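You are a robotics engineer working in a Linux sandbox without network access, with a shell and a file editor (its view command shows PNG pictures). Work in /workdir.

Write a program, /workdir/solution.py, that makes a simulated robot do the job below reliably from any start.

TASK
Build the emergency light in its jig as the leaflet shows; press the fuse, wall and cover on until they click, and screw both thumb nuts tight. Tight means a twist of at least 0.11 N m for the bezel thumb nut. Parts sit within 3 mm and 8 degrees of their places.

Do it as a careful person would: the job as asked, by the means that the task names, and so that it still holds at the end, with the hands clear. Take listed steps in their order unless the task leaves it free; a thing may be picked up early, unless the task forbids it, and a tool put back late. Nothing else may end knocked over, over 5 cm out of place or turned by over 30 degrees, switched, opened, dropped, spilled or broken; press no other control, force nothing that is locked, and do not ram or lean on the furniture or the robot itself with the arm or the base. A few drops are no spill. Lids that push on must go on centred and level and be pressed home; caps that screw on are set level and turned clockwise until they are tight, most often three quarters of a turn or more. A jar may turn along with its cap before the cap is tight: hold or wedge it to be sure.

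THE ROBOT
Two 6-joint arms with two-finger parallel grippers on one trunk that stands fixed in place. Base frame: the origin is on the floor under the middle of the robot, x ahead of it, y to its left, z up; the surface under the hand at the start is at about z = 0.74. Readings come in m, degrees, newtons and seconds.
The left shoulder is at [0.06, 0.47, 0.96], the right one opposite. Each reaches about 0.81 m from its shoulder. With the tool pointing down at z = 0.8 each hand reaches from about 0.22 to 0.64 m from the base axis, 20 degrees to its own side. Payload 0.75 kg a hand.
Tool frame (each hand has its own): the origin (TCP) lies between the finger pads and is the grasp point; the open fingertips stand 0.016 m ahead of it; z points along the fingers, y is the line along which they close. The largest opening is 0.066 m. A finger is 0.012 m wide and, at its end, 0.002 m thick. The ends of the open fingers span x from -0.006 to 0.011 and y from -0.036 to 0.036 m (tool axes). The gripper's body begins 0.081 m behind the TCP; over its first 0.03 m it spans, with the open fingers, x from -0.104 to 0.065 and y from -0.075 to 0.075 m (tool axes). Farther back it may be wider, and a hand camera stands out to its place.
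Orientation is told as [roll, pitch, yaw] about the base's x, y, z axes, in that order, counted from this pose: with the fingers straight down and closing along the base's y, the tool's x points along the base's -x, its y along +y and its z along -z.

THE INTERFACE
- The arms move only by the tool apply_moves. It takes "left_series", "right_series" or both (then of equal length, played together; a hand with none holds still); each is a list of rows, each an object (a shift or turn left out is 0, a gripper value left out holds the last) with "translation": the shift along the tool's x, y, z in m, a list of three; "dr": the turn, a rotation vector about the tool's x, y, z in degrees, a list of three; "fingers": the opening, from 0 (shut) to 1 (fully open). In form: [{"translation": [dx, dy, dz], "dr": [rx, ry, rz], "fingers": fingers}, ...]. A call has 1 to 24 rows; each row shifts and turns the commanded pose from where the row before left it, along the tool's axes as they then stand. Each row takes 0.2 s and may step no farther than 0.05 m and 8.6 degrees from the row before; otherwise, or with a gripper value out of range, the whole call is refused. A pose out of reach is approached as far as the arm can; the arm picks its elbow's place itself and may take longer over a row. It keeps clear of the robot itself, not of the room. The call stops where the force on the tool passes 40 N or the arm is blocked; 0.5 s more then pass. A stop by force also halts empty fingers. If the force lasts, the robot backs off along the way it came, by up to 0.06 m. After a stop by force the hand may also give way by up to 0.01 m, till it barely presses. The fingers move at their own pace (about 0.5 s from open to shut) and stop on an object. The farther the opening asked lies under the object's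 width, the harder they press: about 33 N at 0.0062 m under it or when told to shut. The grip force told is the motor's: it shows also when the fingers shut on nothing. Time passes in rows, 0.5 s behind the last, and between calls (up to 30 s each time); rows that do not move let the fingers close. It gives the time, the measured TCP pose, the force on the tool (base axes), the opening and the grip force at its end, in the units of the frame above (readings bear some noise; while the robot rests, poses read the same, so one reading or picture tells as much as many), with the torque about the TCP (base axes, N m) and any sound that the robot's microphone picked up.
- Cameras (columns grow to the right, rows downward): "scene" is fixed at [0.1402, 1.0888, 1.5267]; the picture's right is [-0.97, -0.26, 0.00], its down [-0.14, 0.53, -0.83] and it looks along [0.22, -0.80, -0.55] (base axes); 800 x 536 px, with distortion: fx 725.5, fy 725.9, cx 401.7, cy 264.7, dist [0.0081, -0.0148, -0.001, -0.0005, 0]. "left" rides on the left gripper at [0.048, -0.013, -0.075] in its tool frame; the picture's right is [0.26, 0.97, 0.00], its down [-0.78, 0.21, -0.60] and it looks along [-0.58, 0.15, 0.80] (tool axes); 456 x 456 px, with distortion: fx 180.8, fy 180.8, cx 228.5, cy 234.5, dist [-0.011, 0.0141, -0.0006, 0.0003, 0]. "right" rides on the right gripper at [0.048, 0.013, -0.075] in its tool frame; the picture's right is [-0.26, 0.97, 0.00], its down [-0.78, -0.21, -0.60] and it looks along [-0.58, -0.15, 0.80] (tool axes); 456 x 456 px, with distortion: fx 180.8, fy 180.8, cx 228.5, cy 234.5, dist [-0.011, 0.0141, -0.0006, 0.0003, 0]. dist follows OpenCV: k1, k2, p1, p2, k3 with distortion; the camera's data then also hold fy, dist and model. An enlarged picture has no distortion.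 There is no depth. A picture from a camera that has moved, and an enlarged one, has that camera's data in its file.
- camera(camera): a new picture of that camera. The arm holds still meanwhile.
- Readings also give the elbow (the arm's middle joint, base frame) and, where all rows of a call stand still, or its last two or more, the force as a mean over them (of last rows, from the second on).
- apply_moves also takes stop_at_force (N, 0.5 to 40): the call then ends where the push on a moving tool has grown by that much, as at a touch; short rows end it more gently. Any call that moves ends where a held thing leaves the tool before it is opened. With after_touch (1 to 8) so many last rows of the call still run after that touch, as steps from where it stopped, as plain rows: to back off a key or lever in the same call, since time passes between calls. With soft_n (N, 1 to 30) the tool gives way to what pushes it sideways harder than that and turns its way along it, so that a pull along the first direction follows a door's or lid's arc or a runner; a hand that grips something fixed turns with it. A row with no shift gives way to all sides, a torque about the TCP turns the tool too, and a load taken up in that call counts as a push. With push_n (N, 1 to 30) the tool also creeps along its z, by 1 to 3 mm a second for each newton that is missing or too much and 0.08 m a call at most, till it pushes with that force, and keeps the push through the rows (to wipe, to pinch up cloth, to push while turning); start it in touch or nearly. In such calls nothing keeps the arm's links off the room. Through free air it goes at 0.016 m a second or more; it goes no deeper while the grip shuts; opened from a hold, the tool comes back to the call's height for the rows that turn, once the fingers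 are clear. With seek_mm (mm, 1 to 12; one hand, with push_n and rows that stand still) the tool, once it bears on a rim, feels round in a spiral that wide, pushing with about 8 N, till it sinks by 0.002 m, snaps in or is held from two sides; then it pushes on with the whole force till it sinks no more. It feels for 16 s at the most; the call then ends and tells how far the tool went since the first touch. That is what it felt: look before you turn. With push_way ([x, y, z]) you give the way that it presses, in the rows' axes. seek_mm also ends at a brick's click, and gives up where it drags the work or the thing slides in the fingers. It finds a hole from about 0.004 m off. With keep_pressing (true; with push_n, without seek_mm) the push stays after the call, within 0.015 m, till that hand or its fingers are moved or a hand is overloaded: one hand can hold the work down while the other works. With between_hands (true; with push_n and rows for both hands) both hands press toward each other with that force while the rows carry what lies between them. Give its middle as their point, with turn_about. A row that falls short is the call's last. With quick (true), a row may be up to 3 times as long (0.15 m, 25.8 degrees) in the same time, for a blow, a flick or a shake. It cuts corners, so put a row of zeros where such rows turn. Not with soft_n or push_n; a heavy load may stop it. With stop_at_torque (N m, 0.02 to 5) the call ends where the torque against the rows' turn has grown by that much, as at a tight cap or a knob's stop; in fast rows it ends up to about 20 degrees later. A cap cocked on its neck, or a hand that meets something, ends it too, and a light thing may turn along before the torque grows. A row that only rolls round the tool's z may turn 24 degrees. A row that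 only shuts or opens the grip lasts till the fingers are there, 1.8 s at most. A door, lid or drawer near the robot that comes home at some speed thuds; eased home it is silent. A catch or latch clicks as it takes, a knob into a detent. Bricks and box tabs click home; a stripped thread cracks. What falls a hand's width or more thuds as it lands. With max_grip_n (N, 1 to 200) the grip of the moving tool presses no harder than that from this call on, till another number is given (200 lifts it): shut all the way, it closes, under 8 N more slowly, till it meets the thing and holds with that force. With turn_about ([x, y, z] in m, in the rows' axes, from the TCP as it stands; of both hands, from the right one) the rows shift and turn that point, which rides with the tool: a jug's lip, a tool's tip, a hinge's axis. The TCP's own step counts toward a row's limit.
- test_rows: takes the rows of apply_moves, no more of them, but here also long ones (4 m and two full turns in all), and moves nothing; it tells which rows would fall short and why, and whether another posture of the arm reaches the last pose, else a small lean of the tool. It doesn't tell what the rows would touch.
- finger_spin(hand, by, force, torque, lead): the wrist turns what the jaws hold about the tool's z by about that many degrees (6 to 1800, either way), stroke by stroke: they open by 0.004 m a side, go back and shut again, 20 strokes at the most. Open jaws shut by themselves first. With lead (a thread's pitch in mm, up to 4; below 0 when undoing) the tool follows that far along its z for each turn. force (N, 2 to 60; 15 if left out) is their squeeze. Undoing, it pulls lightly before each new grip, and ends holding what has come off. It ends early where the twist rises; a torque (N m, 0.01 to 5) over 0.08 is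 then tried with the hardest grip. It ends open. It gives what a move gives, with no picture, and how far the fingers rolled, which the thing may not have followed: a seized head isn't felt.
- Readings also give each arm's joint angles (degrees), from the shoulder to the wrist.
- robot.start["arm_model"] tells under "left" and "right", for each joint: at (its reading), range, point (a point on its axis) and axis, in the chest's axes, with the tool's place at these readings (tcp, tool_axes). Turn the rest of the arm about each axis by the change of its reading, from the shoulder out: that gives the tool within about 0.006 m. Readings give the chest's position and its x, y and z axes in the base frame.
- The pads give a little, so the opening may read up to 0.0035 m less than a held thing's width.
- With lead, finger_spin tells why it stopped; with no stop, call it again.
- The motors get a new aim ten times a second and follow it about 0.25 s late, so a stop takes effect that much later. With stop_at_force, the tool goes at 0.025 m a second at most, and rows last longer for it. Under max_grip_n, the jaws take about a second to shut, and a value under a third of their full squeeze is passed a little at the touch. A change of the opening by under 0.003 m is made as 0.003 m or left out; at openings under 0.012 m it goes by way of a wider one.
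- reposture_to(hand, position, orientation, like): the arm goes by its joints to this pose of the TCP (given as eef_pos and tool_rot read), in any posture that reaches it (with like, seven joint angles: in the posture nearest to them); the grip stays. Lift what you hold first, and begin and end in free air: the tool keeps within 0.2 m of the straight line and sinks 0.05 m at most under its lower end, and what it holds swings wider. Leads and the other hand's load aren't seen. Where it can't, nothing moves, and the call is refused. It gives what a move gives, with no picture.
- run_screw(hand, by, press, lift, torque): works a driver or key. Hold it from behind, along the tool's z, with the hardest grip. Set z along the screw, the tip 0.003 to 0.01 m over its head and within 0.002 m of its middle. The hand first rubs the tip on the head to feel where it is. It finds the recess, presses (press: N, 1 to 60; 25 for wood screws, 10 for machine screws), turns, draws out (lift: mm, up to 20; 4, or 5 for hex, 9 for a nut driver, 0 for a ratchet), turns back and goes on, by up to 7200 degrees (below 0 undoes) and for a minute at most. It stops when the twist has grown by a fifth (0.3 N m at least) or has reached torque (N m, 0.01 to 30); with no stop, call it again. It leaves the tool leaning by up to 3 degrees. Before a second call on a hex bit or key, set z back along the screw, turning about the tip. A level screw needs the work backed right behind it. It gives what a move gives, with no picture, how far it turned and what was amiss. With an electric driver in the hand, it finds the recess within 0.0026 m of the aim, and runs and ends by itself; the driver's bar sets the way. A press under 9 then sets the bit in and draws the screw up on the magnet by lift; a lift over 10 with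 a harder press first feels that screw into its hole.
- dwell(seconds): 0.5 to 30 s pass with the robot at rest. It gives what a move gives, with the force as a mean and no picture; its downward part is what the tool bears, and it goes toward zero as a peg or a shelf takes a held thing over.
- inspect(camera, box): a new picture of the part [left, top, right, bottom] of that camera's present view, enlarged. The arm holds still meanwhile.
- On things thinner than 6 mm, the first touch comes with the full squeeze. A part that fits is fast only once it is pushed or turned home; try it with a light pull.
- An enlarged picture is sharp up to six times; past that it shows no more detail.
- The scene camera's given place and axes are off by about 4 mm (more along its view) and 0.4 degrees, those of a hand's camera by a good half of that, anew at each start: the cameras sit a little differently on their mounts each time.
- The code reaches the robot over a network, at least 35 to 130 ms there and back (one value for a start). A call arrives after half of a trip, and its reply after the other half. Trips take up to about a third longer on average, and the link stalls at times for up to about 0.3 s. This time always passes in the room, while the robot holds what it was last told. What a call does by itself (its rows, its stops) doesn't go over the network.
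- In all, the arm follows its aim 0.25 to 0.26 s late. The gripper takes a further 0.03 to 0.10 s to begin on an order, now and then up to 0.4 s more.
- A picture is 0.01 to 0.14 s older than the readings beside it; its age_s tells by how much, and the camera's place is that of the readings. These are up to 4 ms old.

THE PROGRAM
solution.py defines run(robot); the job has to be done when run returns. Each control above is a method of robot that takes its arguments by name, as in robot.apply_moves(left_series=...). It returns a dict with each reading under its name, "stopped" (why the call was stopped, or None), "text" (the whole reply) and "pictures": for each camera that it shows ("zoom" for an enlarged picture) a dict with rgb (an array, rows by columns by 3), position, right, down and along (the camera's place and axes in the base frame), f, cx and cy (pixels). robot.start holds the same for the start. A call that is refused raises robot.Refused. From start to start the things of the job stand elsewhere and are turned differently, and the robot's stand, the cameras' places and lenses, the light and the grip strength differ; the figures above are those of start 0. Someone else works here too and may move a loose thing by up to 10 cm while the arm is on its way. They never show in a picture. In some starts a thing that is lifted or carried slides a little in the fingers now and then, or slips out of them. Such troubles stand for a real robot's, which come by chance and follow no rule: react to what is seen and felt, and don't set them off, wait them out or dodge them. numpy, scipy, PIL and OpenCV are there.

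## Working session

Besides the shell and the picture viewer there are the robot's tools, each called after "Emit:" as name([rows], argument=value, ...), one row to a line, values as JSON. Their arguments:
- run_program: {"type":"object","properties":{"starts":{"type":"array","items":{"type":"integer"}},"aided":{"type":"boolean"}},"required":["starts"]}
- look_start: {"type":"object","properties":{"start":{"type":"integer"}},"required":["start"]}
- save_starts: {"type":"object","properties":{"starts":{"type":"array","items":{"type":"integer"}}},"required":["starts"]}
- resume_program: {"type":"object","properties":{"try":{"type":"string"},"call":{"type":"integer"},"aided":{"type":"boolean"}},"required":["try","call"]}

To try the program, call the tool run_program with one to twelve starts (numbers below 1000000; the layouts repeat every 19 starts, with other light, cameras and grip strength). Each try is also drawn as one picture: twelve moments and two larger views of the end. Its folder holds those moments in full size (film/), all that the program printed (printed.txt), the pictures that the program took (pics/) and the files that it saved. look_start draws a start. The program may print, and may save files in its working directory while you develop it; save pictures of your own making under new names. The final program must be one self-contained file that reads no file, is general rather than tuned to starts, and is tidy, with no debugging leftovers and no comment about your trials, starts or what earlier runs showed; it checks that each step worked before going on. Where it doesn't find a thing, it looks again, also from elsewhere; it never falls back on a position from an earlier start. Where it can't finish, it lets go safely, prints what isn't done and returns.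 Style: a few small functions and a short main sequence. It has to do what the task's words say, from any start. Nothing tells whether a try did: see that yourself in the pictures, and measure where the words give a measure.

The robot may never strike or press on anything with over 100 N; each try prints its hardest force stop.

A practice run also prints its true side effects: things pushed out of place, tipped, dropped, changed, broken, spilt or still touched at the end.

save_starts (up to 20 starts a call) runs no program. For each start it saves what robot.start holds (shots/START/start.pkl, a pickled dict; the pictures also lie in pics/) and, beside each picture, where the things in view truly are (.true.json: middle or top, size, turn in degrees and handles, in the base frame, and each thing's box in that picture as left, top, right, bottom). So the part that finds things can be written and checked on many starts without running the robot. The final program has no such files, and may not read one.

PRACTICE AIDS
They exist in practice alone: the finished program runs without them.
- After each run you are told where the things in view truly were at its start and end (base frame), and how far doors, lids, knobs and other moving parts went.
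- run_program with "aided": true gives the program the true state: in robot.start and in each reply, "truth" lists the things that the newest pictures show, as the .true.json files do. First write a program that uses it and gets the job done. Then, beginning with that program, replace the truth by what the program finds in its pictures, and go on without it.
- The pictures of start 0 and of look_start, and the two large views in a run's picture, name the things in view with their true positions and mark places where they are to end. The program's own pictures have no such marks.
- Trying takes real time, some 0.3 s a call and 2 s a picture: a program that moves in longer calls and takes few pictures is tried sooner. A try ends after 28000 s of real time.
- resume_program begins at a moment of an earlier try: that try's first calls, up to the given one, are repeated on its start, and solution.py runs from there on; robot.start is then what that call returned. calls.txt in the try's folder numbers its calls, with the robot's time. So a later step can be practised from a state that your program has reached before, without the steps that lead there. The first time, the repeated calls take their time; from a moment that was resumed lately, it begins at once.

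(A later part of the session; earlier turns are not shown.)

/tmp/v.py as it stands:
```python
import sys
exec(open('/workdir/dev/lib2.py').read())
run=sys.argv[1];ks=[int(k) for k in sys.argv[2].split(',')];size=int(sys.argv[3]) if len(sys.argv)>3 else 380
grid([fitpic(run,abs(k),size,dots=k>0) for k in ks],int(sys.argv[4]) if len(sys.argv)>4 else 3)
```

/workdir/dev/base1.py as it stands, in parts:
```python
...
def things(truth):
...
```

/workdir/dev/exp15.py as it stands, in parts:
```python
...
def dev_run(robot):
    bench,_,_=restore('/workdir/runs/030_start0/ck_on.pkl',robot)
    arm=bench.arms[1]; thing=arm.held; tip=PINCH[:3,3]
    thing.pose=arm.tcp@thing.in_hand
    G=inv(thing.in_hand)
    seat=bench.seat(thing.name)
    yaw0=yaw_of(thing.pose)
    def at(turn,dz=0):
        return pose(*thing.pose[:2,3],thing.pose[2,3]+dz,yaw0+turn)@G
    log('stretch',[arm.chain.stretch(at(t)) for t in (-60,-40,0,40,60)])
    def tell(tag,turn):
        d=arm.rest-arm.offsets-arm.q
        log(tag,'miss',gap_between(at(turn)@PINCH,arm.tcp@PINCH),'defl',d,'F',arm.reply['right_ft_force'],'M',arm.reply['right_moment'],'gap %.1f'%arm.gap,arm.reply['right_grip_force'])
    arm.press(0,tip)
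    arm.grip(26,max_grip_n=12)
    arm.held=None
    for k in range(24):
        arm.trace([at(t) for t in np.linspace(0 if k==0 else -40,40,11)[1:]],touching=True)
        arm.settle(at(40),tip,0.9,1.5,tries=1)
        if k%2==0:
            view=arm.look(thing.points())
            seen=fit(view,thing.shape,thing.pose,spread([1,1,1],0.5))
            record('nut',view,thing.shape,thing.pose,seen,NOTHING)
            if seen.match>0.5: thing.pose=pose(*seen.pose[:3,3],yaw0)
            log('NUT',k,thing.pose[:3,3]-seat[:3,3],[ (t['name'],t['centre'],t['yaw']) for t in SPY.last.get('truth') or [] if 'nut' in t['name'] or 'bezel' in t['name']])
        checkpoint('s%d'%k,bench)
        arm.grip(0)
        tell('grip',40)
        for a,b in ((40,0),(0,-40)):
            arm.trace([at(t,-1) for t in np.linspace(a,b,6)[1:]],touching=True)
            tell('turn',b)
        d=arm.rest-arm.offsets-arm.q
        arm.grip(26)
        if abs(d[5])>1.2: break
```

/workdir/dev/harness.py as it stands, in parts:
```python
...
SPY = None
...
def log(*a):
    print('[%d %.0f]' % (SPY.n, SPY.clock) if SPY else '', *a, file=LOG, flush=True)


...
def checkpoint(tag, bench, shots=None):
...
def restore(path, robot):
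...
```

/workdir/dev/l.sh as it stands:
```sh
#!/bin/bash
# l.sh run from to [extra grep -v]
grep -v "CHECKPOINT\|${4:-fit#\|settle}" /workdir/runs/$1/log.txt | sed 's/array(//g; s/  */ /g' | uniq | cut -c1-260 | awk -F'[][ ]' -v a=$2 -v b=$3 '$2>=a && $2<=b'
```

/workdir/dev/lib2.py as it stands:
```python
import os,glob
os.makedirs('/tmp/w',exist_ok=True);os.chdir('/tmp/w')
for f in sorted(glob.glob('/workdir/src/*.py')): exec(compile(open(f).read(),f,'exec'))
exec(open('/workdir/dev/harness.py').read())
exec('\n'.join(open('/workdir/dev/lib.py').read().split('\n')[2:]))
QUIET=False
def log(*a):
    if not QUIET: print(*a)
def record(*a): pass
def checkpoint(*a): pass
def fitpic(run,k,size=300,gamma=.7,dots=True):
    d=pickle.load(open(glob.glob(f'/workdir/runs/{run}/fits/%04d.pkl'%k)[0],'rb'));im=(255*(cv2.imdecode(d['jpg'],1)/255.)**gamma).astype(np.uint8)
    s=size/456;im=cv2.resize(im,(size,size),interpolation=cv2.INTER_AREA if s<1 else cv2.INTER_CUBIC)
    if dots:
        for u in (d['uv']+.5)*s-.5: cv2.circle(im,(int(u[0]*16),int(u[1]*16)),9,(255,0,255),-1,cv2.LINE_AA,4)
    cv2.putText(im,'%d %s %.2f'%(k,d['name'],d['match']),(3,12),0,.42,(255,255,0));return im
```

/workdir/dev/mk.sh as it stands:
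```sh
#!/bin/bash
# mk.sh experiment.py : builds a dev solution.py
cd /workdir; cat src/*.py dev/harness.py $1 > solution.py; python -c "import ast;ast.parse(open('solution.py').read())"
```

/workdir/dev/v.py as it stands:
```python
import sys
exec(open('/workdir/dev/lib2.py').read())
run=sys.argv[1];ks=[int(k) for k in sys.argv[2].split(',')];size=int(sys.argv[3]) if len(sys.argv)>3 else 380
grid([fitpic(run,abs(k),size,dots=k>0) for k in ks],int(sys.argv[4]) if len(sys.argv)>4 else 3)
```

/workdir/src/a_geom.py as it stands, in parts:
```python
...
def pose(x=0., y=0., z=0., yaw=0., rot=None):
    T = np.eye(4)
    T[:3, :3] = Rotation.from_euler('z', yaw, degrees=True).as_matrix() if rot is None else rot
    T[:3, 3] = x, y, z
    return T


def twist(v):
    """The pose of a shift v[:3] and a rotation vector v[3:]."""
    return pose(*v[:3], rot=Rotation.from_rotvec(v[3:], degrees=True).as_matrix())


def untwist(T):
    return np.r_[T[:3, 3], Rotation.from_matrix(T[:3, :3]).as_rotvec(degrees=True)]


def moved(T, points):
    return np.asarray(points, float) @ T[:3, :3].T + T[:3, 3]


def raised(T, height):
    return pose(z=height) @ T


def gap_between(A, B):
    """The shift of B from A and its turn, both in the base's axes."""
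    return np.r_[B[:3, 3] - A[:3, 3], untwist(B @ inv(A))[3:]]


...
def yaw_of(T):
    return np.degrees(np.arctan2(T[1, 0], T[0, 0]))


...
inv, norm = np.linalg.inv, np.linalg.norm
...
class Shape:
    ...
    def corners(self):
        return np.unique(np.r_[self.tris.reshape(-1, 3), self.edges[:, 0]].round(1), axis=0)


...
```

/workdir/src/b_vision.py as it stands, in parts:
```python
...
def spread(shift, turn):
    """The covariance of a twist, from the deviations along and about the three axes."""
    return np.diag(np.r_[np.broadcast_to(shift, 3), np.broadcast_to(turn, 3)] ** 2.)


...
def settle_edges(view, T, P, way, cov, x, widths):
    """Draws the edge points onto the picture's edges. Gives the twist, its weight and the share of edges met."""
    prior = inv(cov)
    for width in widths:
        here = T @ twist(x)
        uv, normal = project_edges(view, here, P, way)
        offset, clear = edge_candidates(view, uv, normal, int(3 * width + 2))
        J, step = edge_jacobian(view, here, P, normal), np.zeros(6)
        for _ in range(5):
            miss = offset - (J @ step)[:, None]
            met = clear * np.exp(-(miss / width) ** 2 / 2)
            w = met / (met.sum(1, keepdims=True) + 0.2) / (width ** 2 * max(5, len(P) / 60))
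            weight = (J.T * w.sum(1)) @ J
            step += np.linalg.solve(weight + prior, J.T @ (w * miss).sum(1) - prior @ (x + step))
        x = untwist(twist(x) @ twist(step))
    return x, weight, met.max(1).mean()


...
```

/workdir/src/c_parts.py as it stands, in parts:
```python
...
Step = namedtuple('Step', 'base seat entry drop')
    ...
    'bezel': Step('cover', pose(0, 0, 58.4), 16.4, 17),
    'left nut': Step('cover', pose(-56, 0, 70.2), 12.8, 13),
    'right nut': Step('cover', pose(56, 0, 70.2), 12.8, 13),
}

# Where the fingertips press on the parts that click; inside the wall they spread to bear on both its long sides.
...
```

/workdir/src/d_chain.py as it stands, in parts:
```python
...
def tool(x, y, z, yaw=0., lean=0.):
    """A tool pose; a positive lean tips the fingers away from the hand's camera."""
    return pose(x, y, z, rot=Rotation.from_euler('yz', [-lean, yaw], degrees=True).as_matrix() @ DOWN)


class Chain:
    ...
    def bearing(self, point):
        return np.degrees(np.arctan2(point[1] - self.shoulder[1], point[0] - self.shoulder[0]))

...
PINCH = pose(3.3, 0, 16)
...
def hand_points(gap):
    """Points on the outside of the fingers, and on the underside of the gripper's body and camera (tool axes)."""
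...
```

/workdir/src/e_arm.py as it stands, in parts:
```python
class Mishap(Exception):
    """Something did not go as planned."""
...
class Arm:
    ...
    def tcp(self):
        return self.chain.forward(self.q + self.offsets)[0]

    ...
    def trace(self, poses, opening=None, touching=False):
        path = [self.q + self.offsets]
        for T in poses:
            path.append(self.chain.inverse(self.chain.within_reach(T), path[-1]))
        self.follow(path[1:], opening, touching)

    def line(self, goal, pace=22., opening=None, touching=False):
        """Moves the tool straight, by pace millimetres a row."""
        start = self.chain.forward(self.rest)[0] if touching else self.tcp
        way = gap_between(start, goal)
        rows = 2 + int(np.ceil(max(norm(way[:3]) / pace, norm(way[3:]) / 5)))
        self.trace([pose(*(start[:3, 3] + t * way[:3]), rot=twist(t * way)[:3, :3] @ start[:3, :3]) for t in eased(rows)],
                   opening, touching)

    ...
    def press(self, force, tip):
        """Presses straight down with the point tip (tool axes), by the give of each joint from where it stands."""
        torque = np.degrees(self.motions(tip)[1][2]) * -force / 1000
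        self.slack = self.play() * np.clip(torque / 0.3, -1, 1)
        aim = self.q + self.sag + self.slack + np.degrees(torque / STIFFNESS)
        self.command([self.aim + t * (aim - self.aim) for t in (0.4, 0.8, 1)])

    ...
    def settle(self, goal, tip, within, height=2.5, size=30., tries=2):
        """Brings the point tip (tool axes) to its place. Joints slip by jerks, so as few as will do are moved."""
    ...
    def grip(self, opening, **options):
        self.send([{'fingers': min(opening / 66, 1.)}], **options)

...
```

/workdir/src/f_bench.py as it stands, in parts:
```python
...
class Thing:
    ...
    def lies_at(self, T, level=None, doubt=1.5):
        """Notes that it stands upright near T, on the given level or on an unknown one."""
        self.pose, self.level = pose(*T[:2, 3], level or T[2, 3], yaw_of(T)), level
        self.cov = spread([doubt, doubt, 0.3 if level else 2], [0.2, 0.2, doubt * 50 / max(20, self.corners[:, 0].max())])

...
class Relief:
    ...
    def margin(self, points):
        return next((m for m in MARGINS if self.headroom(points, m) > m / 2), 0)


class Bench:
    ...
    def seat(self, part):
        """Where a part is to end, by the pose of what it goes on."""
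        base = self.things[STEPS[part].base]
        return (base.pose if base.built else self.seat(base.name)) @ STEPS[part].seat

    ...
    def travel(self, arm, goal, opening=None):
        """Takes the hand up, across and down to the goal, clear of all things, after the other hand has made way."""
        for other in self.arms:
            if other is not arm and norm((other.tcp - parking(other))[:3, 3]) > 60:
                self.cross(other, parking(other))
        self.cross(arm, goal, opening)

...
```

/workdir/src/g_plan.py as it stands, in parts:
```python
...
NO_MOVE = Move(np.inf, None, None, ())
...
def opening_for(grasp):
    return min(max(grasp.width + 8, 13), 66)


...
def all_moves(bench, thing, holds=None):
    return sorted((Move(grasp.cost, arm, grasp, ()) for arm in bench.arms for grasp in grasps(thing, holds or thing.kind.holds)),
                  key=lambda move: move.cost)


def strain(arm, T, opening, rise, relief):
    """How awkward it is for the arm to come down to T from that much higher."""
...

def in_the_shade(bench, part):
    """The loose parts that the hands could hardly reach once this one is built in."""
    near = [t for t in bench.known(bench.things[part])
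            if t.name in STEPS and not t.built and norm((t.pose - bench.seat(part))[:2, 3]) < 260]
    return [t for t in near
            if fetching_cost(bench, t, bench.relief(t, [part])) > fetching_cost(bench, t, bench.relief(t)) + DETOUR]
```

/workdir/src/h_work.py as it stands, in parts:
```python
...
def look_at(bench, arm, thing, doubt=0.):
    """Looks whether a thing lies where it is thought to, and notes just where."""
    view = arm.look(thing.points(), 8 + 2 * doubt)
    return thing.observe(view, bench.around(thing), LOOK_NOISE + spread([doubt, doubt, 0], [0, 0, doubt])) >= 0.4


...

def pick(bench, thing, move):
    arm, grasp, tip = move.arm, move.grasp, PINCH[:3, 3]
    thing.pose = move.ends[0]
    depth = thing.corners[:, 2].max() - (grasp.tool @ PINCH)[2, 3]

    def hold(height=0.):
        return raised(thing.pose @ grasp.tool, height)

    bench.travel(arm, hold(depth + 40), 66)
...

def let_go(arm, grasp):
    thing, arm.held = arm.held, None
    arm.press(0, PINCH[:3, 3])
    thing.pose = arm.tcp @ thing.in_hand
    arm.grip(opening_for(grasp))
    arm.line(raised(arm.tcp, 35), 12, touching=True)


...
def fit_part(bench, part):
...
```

```bash
cd /workdir && dev/l.sh 031_start0 526 840 | cut -c1-170 | tail -16; python - <<'EOF'
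s=open('/workdir/dev/exp15.py').read()
s=s.replace("runs/030_start0/ck_on.pkl","runs/031_start0/ck_s23.pkl")
s=s.replace("""thing=arm.held; tip""","""thing=bench.things['right nut']; tip""").replace("    thing.pose=arm.tcp@thing.in_hand\n","")
s=s.replace("    arm.press(0,tip)\n    arm.grip(26,max_grip_n=12)\n","").replace("range(24)","range(5)").replace("0 if k==0 else -40","40 if k==0 else -40").replace("k%2==0","True")
s=s.replace("if abs(d[5])>1.2: break","")
open('/workdir/dev/exp16.py','w').write(s)
EOF
grep "CHECKPOINT s23" runs/031_start0/log.txt; python dev/v.py 031_start0 1,-11 456 2
```

```text
[528 772] NUT 20 [0.46 0.42 1.37] [('lens bezel', [0.559, 0.027, 0.754], -89.0)]
[529 774] grip miss [-0.48 -0.43 0.85 0.11 0.03 0.05] defl [ 0.05 0.19 -0.22 -0.13 0.05 0.13] F [-14.5, -14.1, 0.5] M [0.29, -0.11, -0.05] gap 16.9 10.2
[530 776] turn miss [ 0.52 -0.03 1.35 0.04 -0.23 -0.14] defl [-0.03 0.17 0.1 0.19 -0.08 -0.19] F [13.3, 13.8, 0.7] M [-0.13, 0.32, 0.03] gap 16.9 9.7
[531 777] turn miss [ 0.24 0.14 0.86 0.24 -0.05 0.38] defl [ 0.08 0.29 -0.2 -0.19 0.21 0.44] F [-13.0, -15.4, -0.2] M [0.23, -0.07, 0.07] gap 16.9 9.4
[534 783] grip miss [-0.09 -0.16 0.95 0.01 0.04 -0.04] defl [ 0.02 0.06 0.08 -0.03 -0.15 -0.05] F [-5.5, -5.1, 0.4] M [-0.24, -0.04, 0.03] gap 16.9 10.2
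[535 785] turn miss [ 0.53 0.25 1.06 0.32 -0.25 0.11] defl [ 0.05 0.31 -0.24 -0.09 0.33 0.18] F [13.7, 14.7, 0.5] M [-0.21, 0.29, 0.02] gap 16.9 9.7
[536 786] turn miss [-0.37 0.28 0.86 0.33 -0.05 0.3 ] defl [ 0.04 0.45 -0.5 -0.23 0.4 0.3 ] F [-11.9, -15.3, 0.4] M [0.28, -0.09, 0.09] gap 16.9 10.0
[540 792] NUT 22 [0.4 0.36 0.92] [('lens bezel', [0.559, 0.027, 0.754], -89.0)]
[541 793] grip miss [-0.4 0.53 0.3 0.1 -0.06 0.33] defl [ 0.01 -0.42 0.74 -0.21 -0.54 0.32] F [1.5, 1.0, 4.4] M [-0.08, 0.29, 0.07] gap 16.9 9.8
[542 795] turn miss [-0.34 0.55 0.4 0.04 0.18 0.44] defl [ 0.04 -0.09 0.45 -0.3 -0.46 0.53] F [-3.2, -3.6, -5.5] M [0.25, -0.13, 0.0] gap 16.9 9.6
[543 796] turn miss [ 0.33 0.2 0.3 0.22 0.15 -0.12] defl [ 0.1 -0.03 0.33 -0.27 -0.22 0.04] F [-11.9, -15.3, 0.5] M [0.25, -0.05, 0.08] gap 16.9 10.4
[547 804] grip miss [-0.96 -0.46 -4.82 -0.61 0.79 0.23] defl [ 0.03 -0.19 -0.4 -0.13 0.19 0.16] F [-14.3, -12.8, -0.6] M [0.23, -0.21, -0.02] gap 16.9 9.7
[548 805] turn miss [-0.92 0.03 -4.6 -0.03 0.11 0.21] defl [-0.03 -0.06 -0.57 -0.12 0.53 0.2 ] F [15.8, 16.6, 0.4] M [-0.04, 0.28, 0.04] gap 16.9 9.4
[549 807] turn miss [-2.36 0.7 -4.2 0.13 0.14 0.45] defl [-0.13 0.36 -1.26 -0.21 0.95 0.16] F [-12.5, -15.3, -0.8] M [0.31, -0.05, 0.09] gap 16.9 9.5
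[546 802] CHECKPOINT s23 call 546
```

View /tmp/a.png

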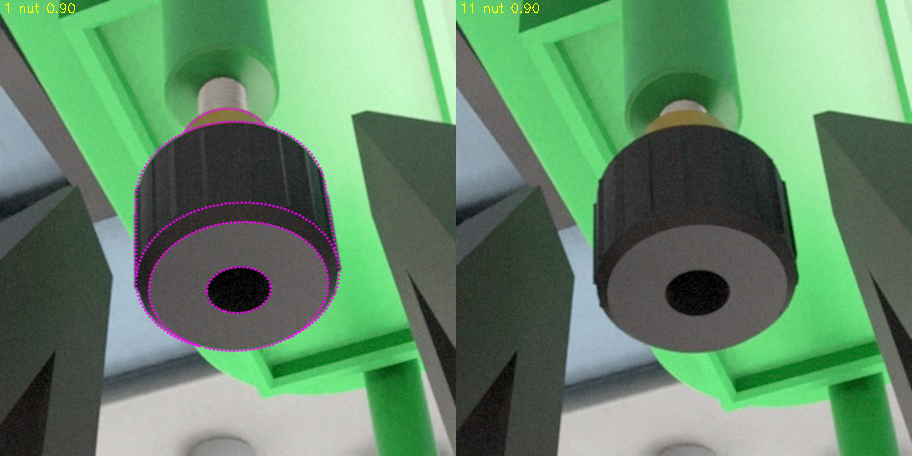

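```bash
cd /workdir && python - <<'EOF'
p='src/c_parts.py'; s=open(p).read()
s=s.replace("""    'left nut': Step('cover', pose(-56, 0, 70.2), 12.8, 13),
    'right nut': Step('cover', pose(56, 0, 70.2), 12.8, 13),
}
""","""    'left nut': Step('cover', pose(-56, 0, 74.9), 8.1, 9),
    'right nut': Step('cover', pose(56, 0, 74.9), 8.1, 9),
}
THREAD = 4.7
""")
open(p,'w').write(s)
p='src/h_work.py'; s=open(p).read()
a=s.index("def pick(");b=s.index("def let_go")
s=s[:a]+'''def reach_for(bench, thing, move):
    """Brings the open fingers down on both sides of a part."""
    arm, grasp, tip = move.arm, move.grasp, PINCH[:3, 3]
    thing.pose = move.ends[0]
    depth = thing.corners[:, 2].max() - (grasp.tool @ PINCH)[2, 3]

    def hold(height=0.):
        return raised(thing.pose @ grasp.tool, height)

    bench.travel(arm, hold(depth + 40), 66)
    if not look_at(bench, arm, thing, 3):
        raise Mishap(f'the {thing.name} is not where it was')
    relief, openings = bench.relief(thing), [min(opening_for(grasp) + more, 66) for more in (10, 5, 0)]
    opening = max(openings, key=lambda gap: min(relief.margin(moved(hold(), hand_points(gap)[0])), 4))
    for attempt in range(4):
        arm.line(hold(min(depth, 20) + 8), opening=opening, touching=attempt > 0)
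        look_at(bench, arm, thing, attempt)
        arm.settle(hold(min(depth, 20) + 6), tip, 1.2, 4)
        arm.line(hold(0.5), 10)
        log('   down', opening, gap_between(hold() @ PINCH, arm.tcp @ PINCH))  #DEV
        if (arm.tcp - hold())[2, 3] < 5:
            arm.settle(hold(), tip, 0.9, 1.2, tries=3)
            look_at(bench, arm, thing)
            return
    raise Mishap(f'the fingers do not get down beside the {thing.name}')


def pick(bench, thing, move):
    arm, grasp = move.arm, move.grasp
    reach_for(bench, thing, move)
    slip = untwist(inv(arm.tcp @ PINCH) @ thing.pose @ grasp.tool @ PINCH)
    arm.grip(0, max_grip_n=200)
    log('  gripped', thing.name, 'gap %.1f' % arm.gap, 'width', grasp.width, 'slip', slip, arm.reply[arm.side + '_grip_force'])  #DEV
    if not -4.5 < arm.gap - grasp.width < 2.5:
        raise Mishap(f'the fingers missed the {thing.name}')
    thing.in_hand = PINCH @ twist(slip * [1, 0, 1, 0, 1, 0]) @ inv(grasp.tool @ PINCH)
    arm.held, thing.built = thing, False


'''+s[b:]
open(p,'w').write(s)
p='src/g_plan.py'; s=open(p).read()
s=s.replace('''def in_the_shade(''','''def plan_strokes(bench, nut):
    """The arm and grasp that turn a nut in the longest strokes, and the nut's poses at both ends of a stroke."""
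    relief, best = bench.relief(nut), NO_MOVE
    for move in all_moves(bench, nut):
        middle = pose(*nut.pose[:3, 3], move.arm.chain.bearing(nut.pose[:3, 3]))
        for half in (60, 45, 30, 20):
            if move.cost + 150 / half < best.cost:
                turned = [middle @ pose(yaw=turn) for turn in (half, -half, 0)]
                worst = max(strain(move.arm, T @ move.grasp.tool, opening_for(move.grasp), 20, relief) for T in turned)
                best = min(best, move._replace(cost=move.cost + 150 / half + worst, ends=turned[:2]), key=lambda m: m.cost)
    if best.arm is None:
        raise Mishap(f'no arm can turn the {nut.name}')
    log('STROKES', nut.name, best.arm.side, 'cost %.1f' % best.cost, 'lean', round(np.degrees(np.arcsin(-best.grasp.tool[2, 0]))), yaw_of(inv(best.ends[1]) @ best.ends[0]))  #DEV
    return best


def in_the_shade(''')
open(p,'w').write(s)
EOF
cat > dev/exp17.py <<'EOF'
LIMIT=1200
def screw(bench,nut):
    move=plan_strokes(bench,nut)
    arm,grasp,tip=move.arm,move.grasp,PINCH[:3,3]
    nut.lies_at(nut.pose)
    reach_for(bench,nut,move)
    first,sweep=yaw_of(move.ends[0]),yaw_of(inv(move.ends[1])@move.ends[0])
    bias=np.zeros(3)
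    def hold(t,height=0.):
        return pose(*(nut.pose[:3,3]+bias+(0,0,height)),first-t*sweep)@grasp.tool
    def tell(tag,t):
        d=arm.rest-arm.offsets-arm.q
        log(tag,'%.2f'%t,'miss',gap_between(hold(t)@PINCH,arm.tcp@PINCH)+np.r_[bias,0,0,0],'d6 %.2f'%d[5],'F',arm.reply[arm.side+'_ft_force'],'M',arm.reply[arm.side+'_moment'],'gap %.1f'%arm.gap,arm.reply[arm.side+'_grip_force'])
    rows=int(sweep/7.5)
    forces=[12]*40;tight=0
    for k in range(30):
        height=(nut.pose-bench.seat(nut.name))[2,3]+THREAD
        checkpoint('s%d'%k,bench)
        miss=gap_between(hold(0)@PINCH,arm.tcp@PINCH)[:3]+bias
        arm.grip(0,max_grip_n=[12,12,20,200,200,200][tight])
        tell('grip',0)
        cuts=np.linspace(0,1,9 if height<0.75 else 2)
        top=0
        for a,b in zip(cuts,cuts[1:]):
            arm.trace([hold(t,-min(8*t,1)*(1.5+4*(height<0.75))) for t in np.linspace(a,b,1+max(2,int(rows*(b-a))))[1:]],touching=True)
            tell('  turn',b)
            top=max(top,arm.reply[arm.side+'_moment'][2])
        tight+=top>0.2 or tight>0
        arm.press(0,tip)
        arm.grip(opening_for(grasp))
        bias-=0.5*miss
        arm.trace([hold(t) for t in np.linspace(1,0,1+rows)[1:]],touching=True)
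        nut.cov=nut.cov+spread([0.5,0.5,0.5],0.1)
        look_at(bench,arm,nut)
        log('NUT',k,nut.pose[:3,3]-bench.seat(nut.name)[:3,3]+(0,0,THREAD),bias,[(t['centre'],t['yaw']) for t in SPY.last.get('truth') or [] if 'bezel' in t['name']])
        nut.pose=pose(*nut.pose[:3,3],first)
        if tight>=5: break
def dev_run(robot):
    bench,_,_=restore('/workdir/runs/028_start0/ck_socket.pkl',robot)
    fit_part(bench,'cover')
    fit_part(bench,'bezel')
    fit_part(bench,'right nut')
    checkpoint('nuts',bench)
    screw(bench,bench.things['right nut'])
EOF
dev/mk.sh dev/exp17.py
```

```text
(no output)
```

Emit:
resume_program(try="028_start0", call=334, aided=true)

```text
start 0: the program ran to its end; ended at 934 s after 300 calls; force stops 0; side effects: none; picture: runs/032_start0/film.png
truly, at the start (base frame, m): light chassis middle [0.346, 0.35, 0.759], turned -90.0 degrees; heat sink middle [0.335, 0.009, 0.75], turned -120.0 degrees; lamp lens middle [0.412, 0.204, 0.75], turned -90.0 degrees; reflector cup middle [0.49, 0.236, 0.756], turned -90.0 degrees; led module middle [0.639, 0.294, 0.748], turned 173.0 degrees; reflector cup middle [0.575, -0.04, 0.752], turned 43.0 degrees; led module middle [0.549, 0.195, 0.752], turned 0.0 degrees; lens bezel middle [0.538, -0.22, 0.75], turned -84.0 degrees; red battery contact middle [0.376, -0.154, 0.763], turned -84.0 degrees; black battery contact middle [0.308, -0.161, 0.763], turned -84.0 degrees; changeover relay middle [0.321, -0.217, 0.762], turned -84.0 degrees; charger board middle [0.384, -0.21, 0.757], turned -84.0 degrees; capacitor middle [0.327, -0.274, 0.757], turned -84.0 degrees; switch panel middle [0.46, -0.165, 0.761], turned -84.0 degrees; housing wall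 middle [0.454, 0.35, 0.772], turned -90.0 degrees; lamp cover middle [0.562, 0.35, 0.785], turned -90.0 degrees
truly, at the end (base frame, m): light chassis middle [0.474, 0.02, 0.767], turned -90.0 degrees; heat sink middle [0.335, 0.009, 0.75], turned -120.0 degrees; lamp lens middle [0.412, 0.204, 0.75], turned -90.0 degrees; reflector cup middle [0.49, 0.236, 0.756], turned -90.0 degrees; led module middle [0.639, 0.294, 0.748], turned 173.0 degrees; reflector cup middle [0.575, -0.04, 0.752], turned 43.0 degrees; led module middle [0.549, 0.195, 0.752], turned 0.0 degrees; lens bezel middle [0.474, 0.019, 0.875], turned -90.0 degrees; red battery contact middle [0.494, 0.043, 0.777], turned -90.0 degrees; black battery contact middle [0.454, 0.043, 0.777], turned 90.0 degrees; changeover relay middle [0.488, 0.009, 0.776], turned -90.0 degrees; charger board middle [0.453, 0.008, 0.771], turned -90.0 degrees; capacitor middle [0.488, -0.028, 0.771], turned -117.0 degrees; switch panel middle [0.458, -0.166, 0.761], turned -84.0 degrees; socket panel middle [0.462, -0.238, 0.761], turned -84.0 degrees; housing wall middle [0.474, 0.02, 0.786], turned -90.0 degrees
END calls 634 clock 934.0 real 676 cpu 42
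```

```bash
cd /workdir; grep "RESULT\|STROKES\|NUT\|TEXT\|held \[\|Trace" runs/032_start0/log.txt | sed 's/  */ /g' | cut -c1-170
```

```text
[349 486] held [0.55, 0.53] [-0.11 0.07 -0.24 -0.35 0.15 0.23]
[351 489] held [0.54, 0.52] [ 0.45 -0.02 0.27 -0.47 1.25 -0.13]
[356 498] held [0.55, 0.52] [ 1.14 -0.04 -0.11 -0.41 0.51 -0.21]
[370 517] TEXT apply_moves ['heard: snap'] 'snap'
[374 520] RESULT cover off 0.6
[389 549] held [0.75, 0.76] [-0. 0.08 1.18 -0.5 -0.07 0.04]
[391 552] held [0.76, 0.76] [ 0.05 0. 0.12 -0.09 0.06 -0.03]
[395 561] held [0.78, 0.78] [ 0.11 0.02 0.03 0.06 -0.87 0.01]
[399 566] RESULT bezel off 1.5
[415 588] held [0.83, 0.84] [-0.04 0.03 -1.03 0.27 0.17 -0.02]
[417 590] held [0.86, 0.85] [-0.01 0.03 -0.05 0.11 0.25 -0.01]
[420 597] held [0.89, 0.89] [-0.28 0. 0.1 0.08 0.75 -0.03]
[424 602] RESULT right nut off 0.7
[424 602] STROKES right nut right cost 4.4 lean 25 90.00000000000001
[439 622] NUT 0 [0.69 0.08 5.17] [-0.15 0.31 0.63] [([0.474, 0.019, 0.875], -90.0)]
[445 632] NUT 1 [0.47 0.32 5.3 ] [0.35 0.96 1.54] [([0.474, 0.019, 0.875], -90.0)]
[451 642] NUT 2 [0.53 0.16 4.98] [0.62 1.54 1.58] [([0.474, 0.019, 0.875], -90.0)]
[457 652] NUT 3 [0.47 0.19 4.84] [0.87 1.68 1.32] [([0.474, 0.019, 0.875], -90.0)]
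[463 662] NUT 4 [0.39 0.24 4.68] [1.27 1.96 1.22] [([0.474, 0.019, 0.875], -90.0)]
[469 671] NUT 5 [0.48 0.12 4.49] [1.61 2.15 1.23] [([0.473, 0.019, 0.875], -90.0)]
[475 682] NUT 6 [0.5 0.03 4.42] [2.06 2.59 1.04] [([0.473, 0.019, 0.875], -90.0)]
[481 692] NUT 7 [0.4 0.12 4.14] [2.03 2.84 0.57] [([0.473, 0.019, 0.875], -90.0)]
[487 702] NUT 8 [ 0.51 -0.03 3.91] [2.13 2.92 0.07] [([0.474, 0.02, 0.875], -90.0)]
[493 713] NUT 9 [0.5 0.23 3.72] [ 2.53 3.46 -0.28] [([0.474, 0.019, 0.875], -89.0)]
[499 723] NUT 10 [0.57 0.09 3.62] [ 2.38 3.51 -0.52] [([0.475, 0.02, 0.875], -90.0)]
[505 733] NUT 11 [0.6 0.15 3.28] [ 2.24 4.02 -0.68] [([0.474, 0.02, 0.875], -90.0)]
[511 744] NUT 12 [0.51 0.06 3.1 ] [ 2.65 4.34 -1.12] [([0.474, 0.019, 0.875], -90.0)]
[517 755] NUT 13 [0.56 0.16 2.98] [ 2.7 4.27 -1.08] [([0.474, 0.02, 0.875], -90.0)]
[523 765] NUT 14 [0.64 0.07 2.75] [ 2.93 4.48 -1.47] [([0.473, 0.019, 0.875], -90.0)]
[529 775] NUT 15 [0.91 0.22 2.41] [ 2.76 4.86 -1.53] [([0.475, 0.02, 0.875], -90.0)]
[535 785] NUT 16 [0.58 0.05 2.5 ] [ 2.8 4.6 -2.32] [([0.474, 0.019, 0.875], -90.0)]
[541 795] NUT 17 [0.39 0.25 2.32] [ 2.51 5.3 -2.62] [([0.475, 0.02, 0.875], -90.0)]
[547 806] NUT 18 [ 0.57 -0.04 2.03] [ 2.91 6.02 -2.73] [([0.474, 0.019, 0.875], -89.0)]
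[553 816] NUT 19 [ 0.59 -0.03 1.82] [ 2.91 5.67 -3.12] [([0.474, 0.02, 0.875], -90.0)]
[559 826] NUT 20 [ 0.6 -0.01 1.65] [ 3.27 5.95 -3.23] [([0.475, 0.021, 0.875], -90.0)]
[565 836] NUT 21 [0.35 0.12 1.42] [ 3.64 5.91 -3.52] [([0.475, 0.019, 0.875], -90.0)]
[571 847] NUT 22 [ 0.58 -0.02 1.15] [ 3.45 6.36 -3.95] [([0.475, 0.019, 0.875], -90.0)]
[577 858] NUT 23 [0.53 0.08 0.68] [ 4.12 6.08 -4.11] [([0.474, 0.019, 0.875], -90.0)]
[590 873] NUT 24 [0.47 0.09 0.73] [ 3.9 6.2 -4.32] [([0.474, 0.019, 0.875], -90.0)]
[603 888] NUT 25 [0.51 0.13 0.76] [ 3.56 6.67 -4.63] [([0.474, 0.019, 0.875], -90.0)]
[609 899] NUT 26 [0.52 0.18 0.92] [ 3.66 6.52 -4.48] [([0.474, 0.019, 0.875], -90.0)]
[615 910] NUT 27 [0.72 0.07 0.77] [ 3.89 6.7 -4.34] [([0.474, 0.019, 0.875], -90.0)]
[621 919] NUT 28 [0.4 0.19 0.72] [ 3.17 6.98 -4.64] [([0.474, 0.019, 0.875], -90.0)]
[634 934] NUT 29 [0.45 0.19 0.8 ] [ 3.2 6.89 -4.81] [([0.474, 0.019, 0.875], -90.0)]
```

```bash
cd /workdir && dev/l.sh 032_start0 545 640 | cut -c1-150 | grep -v NUT; dev/l.sh 032_start0 396 400 | cut -c1-250
```

```text
[548 808] grip 0.00 miss [-0.47 1.13 1.04 -0.38 -0.04 -0.1 ] d6 0.05 F [-10.7, -9.4, 0.2] M [0.19, -0.12, -0.08] gap 16.9 9.6
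[549 810] turn 1.00 miss [ 0.33 0.59 0.93 -0.19 -0.23 -0.52] d6 -0.75 F [-9.4, -12.7, -0.5] M [0.32, -0.02, 0.07] gap 16.9 9.5
[554 818] grip 0.00 miss [-1.2 -0.27 0.75 -0.38 -0.04 -0.1 ] d6 0.13 F [-9.0, -8.9, -0.2] M [0.14, -0.02, -0.08] gap 16.9 9.1
[555 821] turn 1.00 miss [-0.82 0.47 0.53 -0.28 -0.13 -0.36] d6 -0.64 F [-8.7, -10.7, 1.3] M [0.26, 0.02, 0.06] gap 16.9 9.9
[560 828] grip 0.00 miss [-0.78 0.43 1.03 -0.28 -0.14 -0.04] d6 0.22 F [-10.2, -9.0, -0.7] M [0.12, -0.01, -0.05] gap 16.9 9.4
[561 831] turn 1.00 miss [-0.43 0.3 0.81 -0.09 -0.14 -0.37] d6 -0.67 F [-9.2, -12.5, 0.1] M [0.34, 0.02, 0.09] gap 16.9 10.3
[566 838] grip 0.00 miss [-0.3 -0.2 1.06 -0.28 -0.23 -0.08] d6 0.24 F [-11.2, -8.9, -0.6] M [0.2, -0.12, -0.09] gap 16.9 9.8
[567 841] turn 1.00 miss [-0.68 0.54 0.93 -0.19 -0.13 -0.52] d6 -0.85 F [-8.2, -12.4, -0.2] M [0.31, 0.07, 0.05] gap 16.9 10.1
[572 849] grip 0.00 miss [-1.87 1.03 0.72 -0.38 -0.13 0.06] d6 0.20 F [-6.1, -5.4, 0.8] M [0.06, 0.04, -0.05] gap 16.9 9.8
[573 852] turn 1.00 miss [-0.01 0.54 0.21 -0.09 -0.14 0.02] d6 -0.24 F [-8.8, -12.1, -0.3] M [0.27, -0.04, 0.17] gap 16.9 9.7
[578 859] grip 0.00 miss [-0.58 0.84 1. -0.28 -0.23 -0.08] d6 0.11 F [-6.3, -5.7, 0.2] M [0.12, -0.07, -0.05] gap 16.9 10.0
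[579 860] turn 0.12 miss [ 0.74 1.21 1.11 -0.11 -0.62 0.45] d6 0.44 F [11.7, 9.5, 1.7] M [-0.09, 0.28, 0.19] gap 16.9 10.2
[580 861] turn 0.25 miss [ 1.3 2.21 1.19 -0.09 -0.47 0.35] d6 0.21 F [10.9, 9.2, 3.2] M [-0.11, 0.32, 0.12] gap 16.9 9.5
[581 862] turn 0.38 miss [ 1.19 2.79 0.67 -0.03 -0.69 0.12] d6 -0.18 F [11.7, 11.2, 1.0] M [-0.09, 0.25, 0.1] gap 16.9 10.0
[582 863] turn 0.50 miss [ 1.92 2.92 0.63 0.25 -0.76 0.27] d6 0.18 F [11.5, 11.6, 0.7] M [-0.08, 0.21, 0.1] gap 16.9 10.0
[583 864] turn 0.62 miss [ 1.86 1.87 0.31 -0.13 -0.51 0.1 ] d6 -0.05 F [-9.5, -10.6, 2.6] M [0.24, -0.06, 0.12] gap 16.9 10.6
[584 865] turn 0.75 miss [ 1.96 1.32 0.13 0.13 -0.58 0.29] d6 0.20 F [-7.0, -9.6, 2.4] M [0.29, -0.09, 0.14] gap 16.9 10.0
[585 866] turn 0.88 miss [ 1.72 0.62 -0.09 -0.17 -0.55 -0.03] d6 -0.25 F [-7.8, -10.4, 1.6] M [0.29, -0.01, 0.12] gap 16.9 10.2
[586 867] turn 1.00 miss [ 2.25 0.28 -0.39 -0.28 -0.54 0.24] d6 0.07 F [-7.7, -9.9, 2.7] M [0.2, -0.02, 0.19] gap 16.9 9.9
[591 875] grip 0.00 miss [ 0.2 -0.1 0.84 -0.38 -0.04 0.2 ] d6 0.40 F [-1.2, -2.1, 2.2] M [-0.27, 0.08, 0.06] gap 16.9 9.8
[592 876] turn 0.12 miss [ 1.68 1.6 0.76 -0.08 -0.43 0.04] d6 -0.02 F [10.2, 9.1, 2.9] M [-0.09, 0.29, 0.07] gap 16.9 9.9
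[593 877] turn 0.25 miss [ 0.43 2.72 0.05 -0.07 -0.68 0.26] d6 0.04 F [12.3, 10.2, 2.1] M [-0.12, 0.29, 0.14] gap 16.9 9.9
[594 878] turn 0.38 miss [ 1.43 2.97 -0.09 -0.06 -0.56 -0.03] d6 -0.34 F [11.0, 11.5, 1.5] M [-0.11, 0.3, 0.11] gap 16.9 9.7
[595 879] turn 0.50 miss [ 1.57 2.51 -0.15 -0.15 -0.73 0.14] d6 -0.19 F [11.2, 10.7, 0.5] M [-0.1, 0.28, 0.14] gap 16.9 9.7
[596 880] turn 0.62 miss [ 1.79 1.96 -0.01 0.23 -0.75 0.08] d6 -0.13 F [-7.3, -10.4, 2.3] M [0.29, -0.1, 0.08] gap 16.9 10.2
[597 881] turn 0.75 miss [ 1.82 1.51 -0.32 0.13 -0.58 0.19] d6 0.07 F [-6.1, -10.1, 1.8] M [0.28, -0.1, 0.18] gap 16.9 10.1
[598 882] turn 0.88 miss [ 2.07 0.79 -0.84 0.1 -0.5 -0. ] d6 -0.15 F [-7.3, -11.0, 1.3] M [0.26, -0.07, 0.13] gap 16.9 10.3
[599 883] turn 1.00 miss [ 2.51 0.24 -1.14 -0.37 -0.54 0.19] d6 0.08 F [-8.0, -12.0, 0.6] M [0.25, -0.04, 0.21] gap 16.9 9.9
[604 890] grip 0.00 miss [-0.66 0.66 0.31 -0.38 -0.22 -0.18] d6 0.00 F [-10.4, -9.6, -0.8] M [0.17, -0.03, -0.03] gap 16.9 9.6
[605 893] turn 1.00 miss [ 1.37 0.17 0.22 -0.46 -0.53 0.05] d6 -0.29 F [-9.8, -13.4, 0.5] M [0.25, -0.03, 0.18] gap 16.9 10.4
[610 900] grip 0.00 miss [-0.72 0.52 0.85 -0.38 -0.13 0.16] d6 0.30 F [-7.1, -5.7, 0.9] M [0.14, -0.01, -0.08] gap 16.5 19.0
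[611 903] turn 1.00 miss [ 1.73 0.35 0.65 -0.37 -0.43 -0. ] d6 -0.22 F [-8.7, -13.4, 0.0] M [0.24, -0.01, 0.17] gap 16.7 20.0
[616 911] grip 0.00 miss [ 0.49 0.08 1.29 -0.48 -0.13 -0.04] d6 0.12 F [-12.4, -10.7, -0.2] M [0.26, -0.31, -0.15] gap 16.3 32.7
[617 914] turn 1.00 miss [-0.57 0.55 1.21 -0.64 -0.44 0.77] d6 0.29 F [-8.7, -13.2, 0.1] M [0.34, 0.0, 0.31] gap 16.3 32.8
[622 921] grip 0.00 miss [-0.81 0.81 0.65 -0.38 -0.04 0. ] d6 0.16 F [-7.0, -4.7, 0.9] M [0.09, -0.01, -0.01] gap 16.3 32.6
[623 922] turn 0.12 miss [-0.03 2.16 0.55 -0.33 -0.66 0.71] d6 0.53 F [11.5, 9.3, 3.4] M [-0.11, 0.34, 0.22] gap 16.3 32.8
[624 923] turn 0.25 miss [ 0.42 2.98 0.25 -0.27 -0.89 0.84] d6 0.67 F [13.0, 11.6, 1.4] M [-0.11, 0.37, 0.32] gap 16.5 32.8
[625 924] turn 0.38 miss [ 1.19 3.14 0.41 -0.24 -0.65 0.48] d6 0.31 F [11.8, 10.9, 1.6] M [-0.09, 0.34, 0.19] gap 16.3 32.9
[626 924] turn 0.50 miss [ 0.91 2.15 0.46 -0.08 -0.67 0.49] d6 0.51 F [12.7, 12.5, -0.3] M [-0.08, 0.39, 0.22] gap 16.5 33.3
[627 926] turn 0.62 miss [ 0.92 1.36 0.37 -0.23 -0.7 0.41] d6 0.34 F [-7.3, -10.9, 3.1] M [0.31, -0.06, 0.22] gap 16.3 32.5
[628 926] turn 0.75 miss [ 1.09 1.11 -0.11 -0.38 -1. 0.69] d6 0.35 F [-7.1, -10.8, 3.9] M [0.37, -0.01, 0.27] gap 16.3 33.7
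[629 927] turn 0.88 miss [ 1.15 0.68 -0.24 -0.43 -0.6 0.44] d6 0.35 F [-8.3, -11.5, 2.0] M [0.3, -0.01, 0.27] gap 16.3 33.1
[630 928] turn 1.00 miss [ 1.68 0.54 -0.14 -0.55 -0.54 0.71] d6 0.70 F [-7.3, -12.3, 1.1] M [0.32, 0.01, 0.32] gap 16.3 33.3
[399 566] seated [(0.75, [-1.5 , 0.96, 0.85, -0.71, -0.46, -0.12])), (0.75, [-1.49, 0.94, 0.96, -0.89, -0.38, -0.11])), (0.77, [-1.81, 1.03, 0.62, -0.74, -0.31, -0.08]))] ([474., 19., 875.]), 'yaw', -90.0, 'tilt', 0, [0.869, 0.881]) ([474., 20., 767.
[399 566] RESULT bezel off 1.5
[399 566] PLAN right nut right cost 0.8 direct 0.8 lean 15 grasp [0. 0. 9.29] 0 to [477.54 -41.21 883.53] 45 stretch [337, 561] room [[8, 8], [8, 8]]
```

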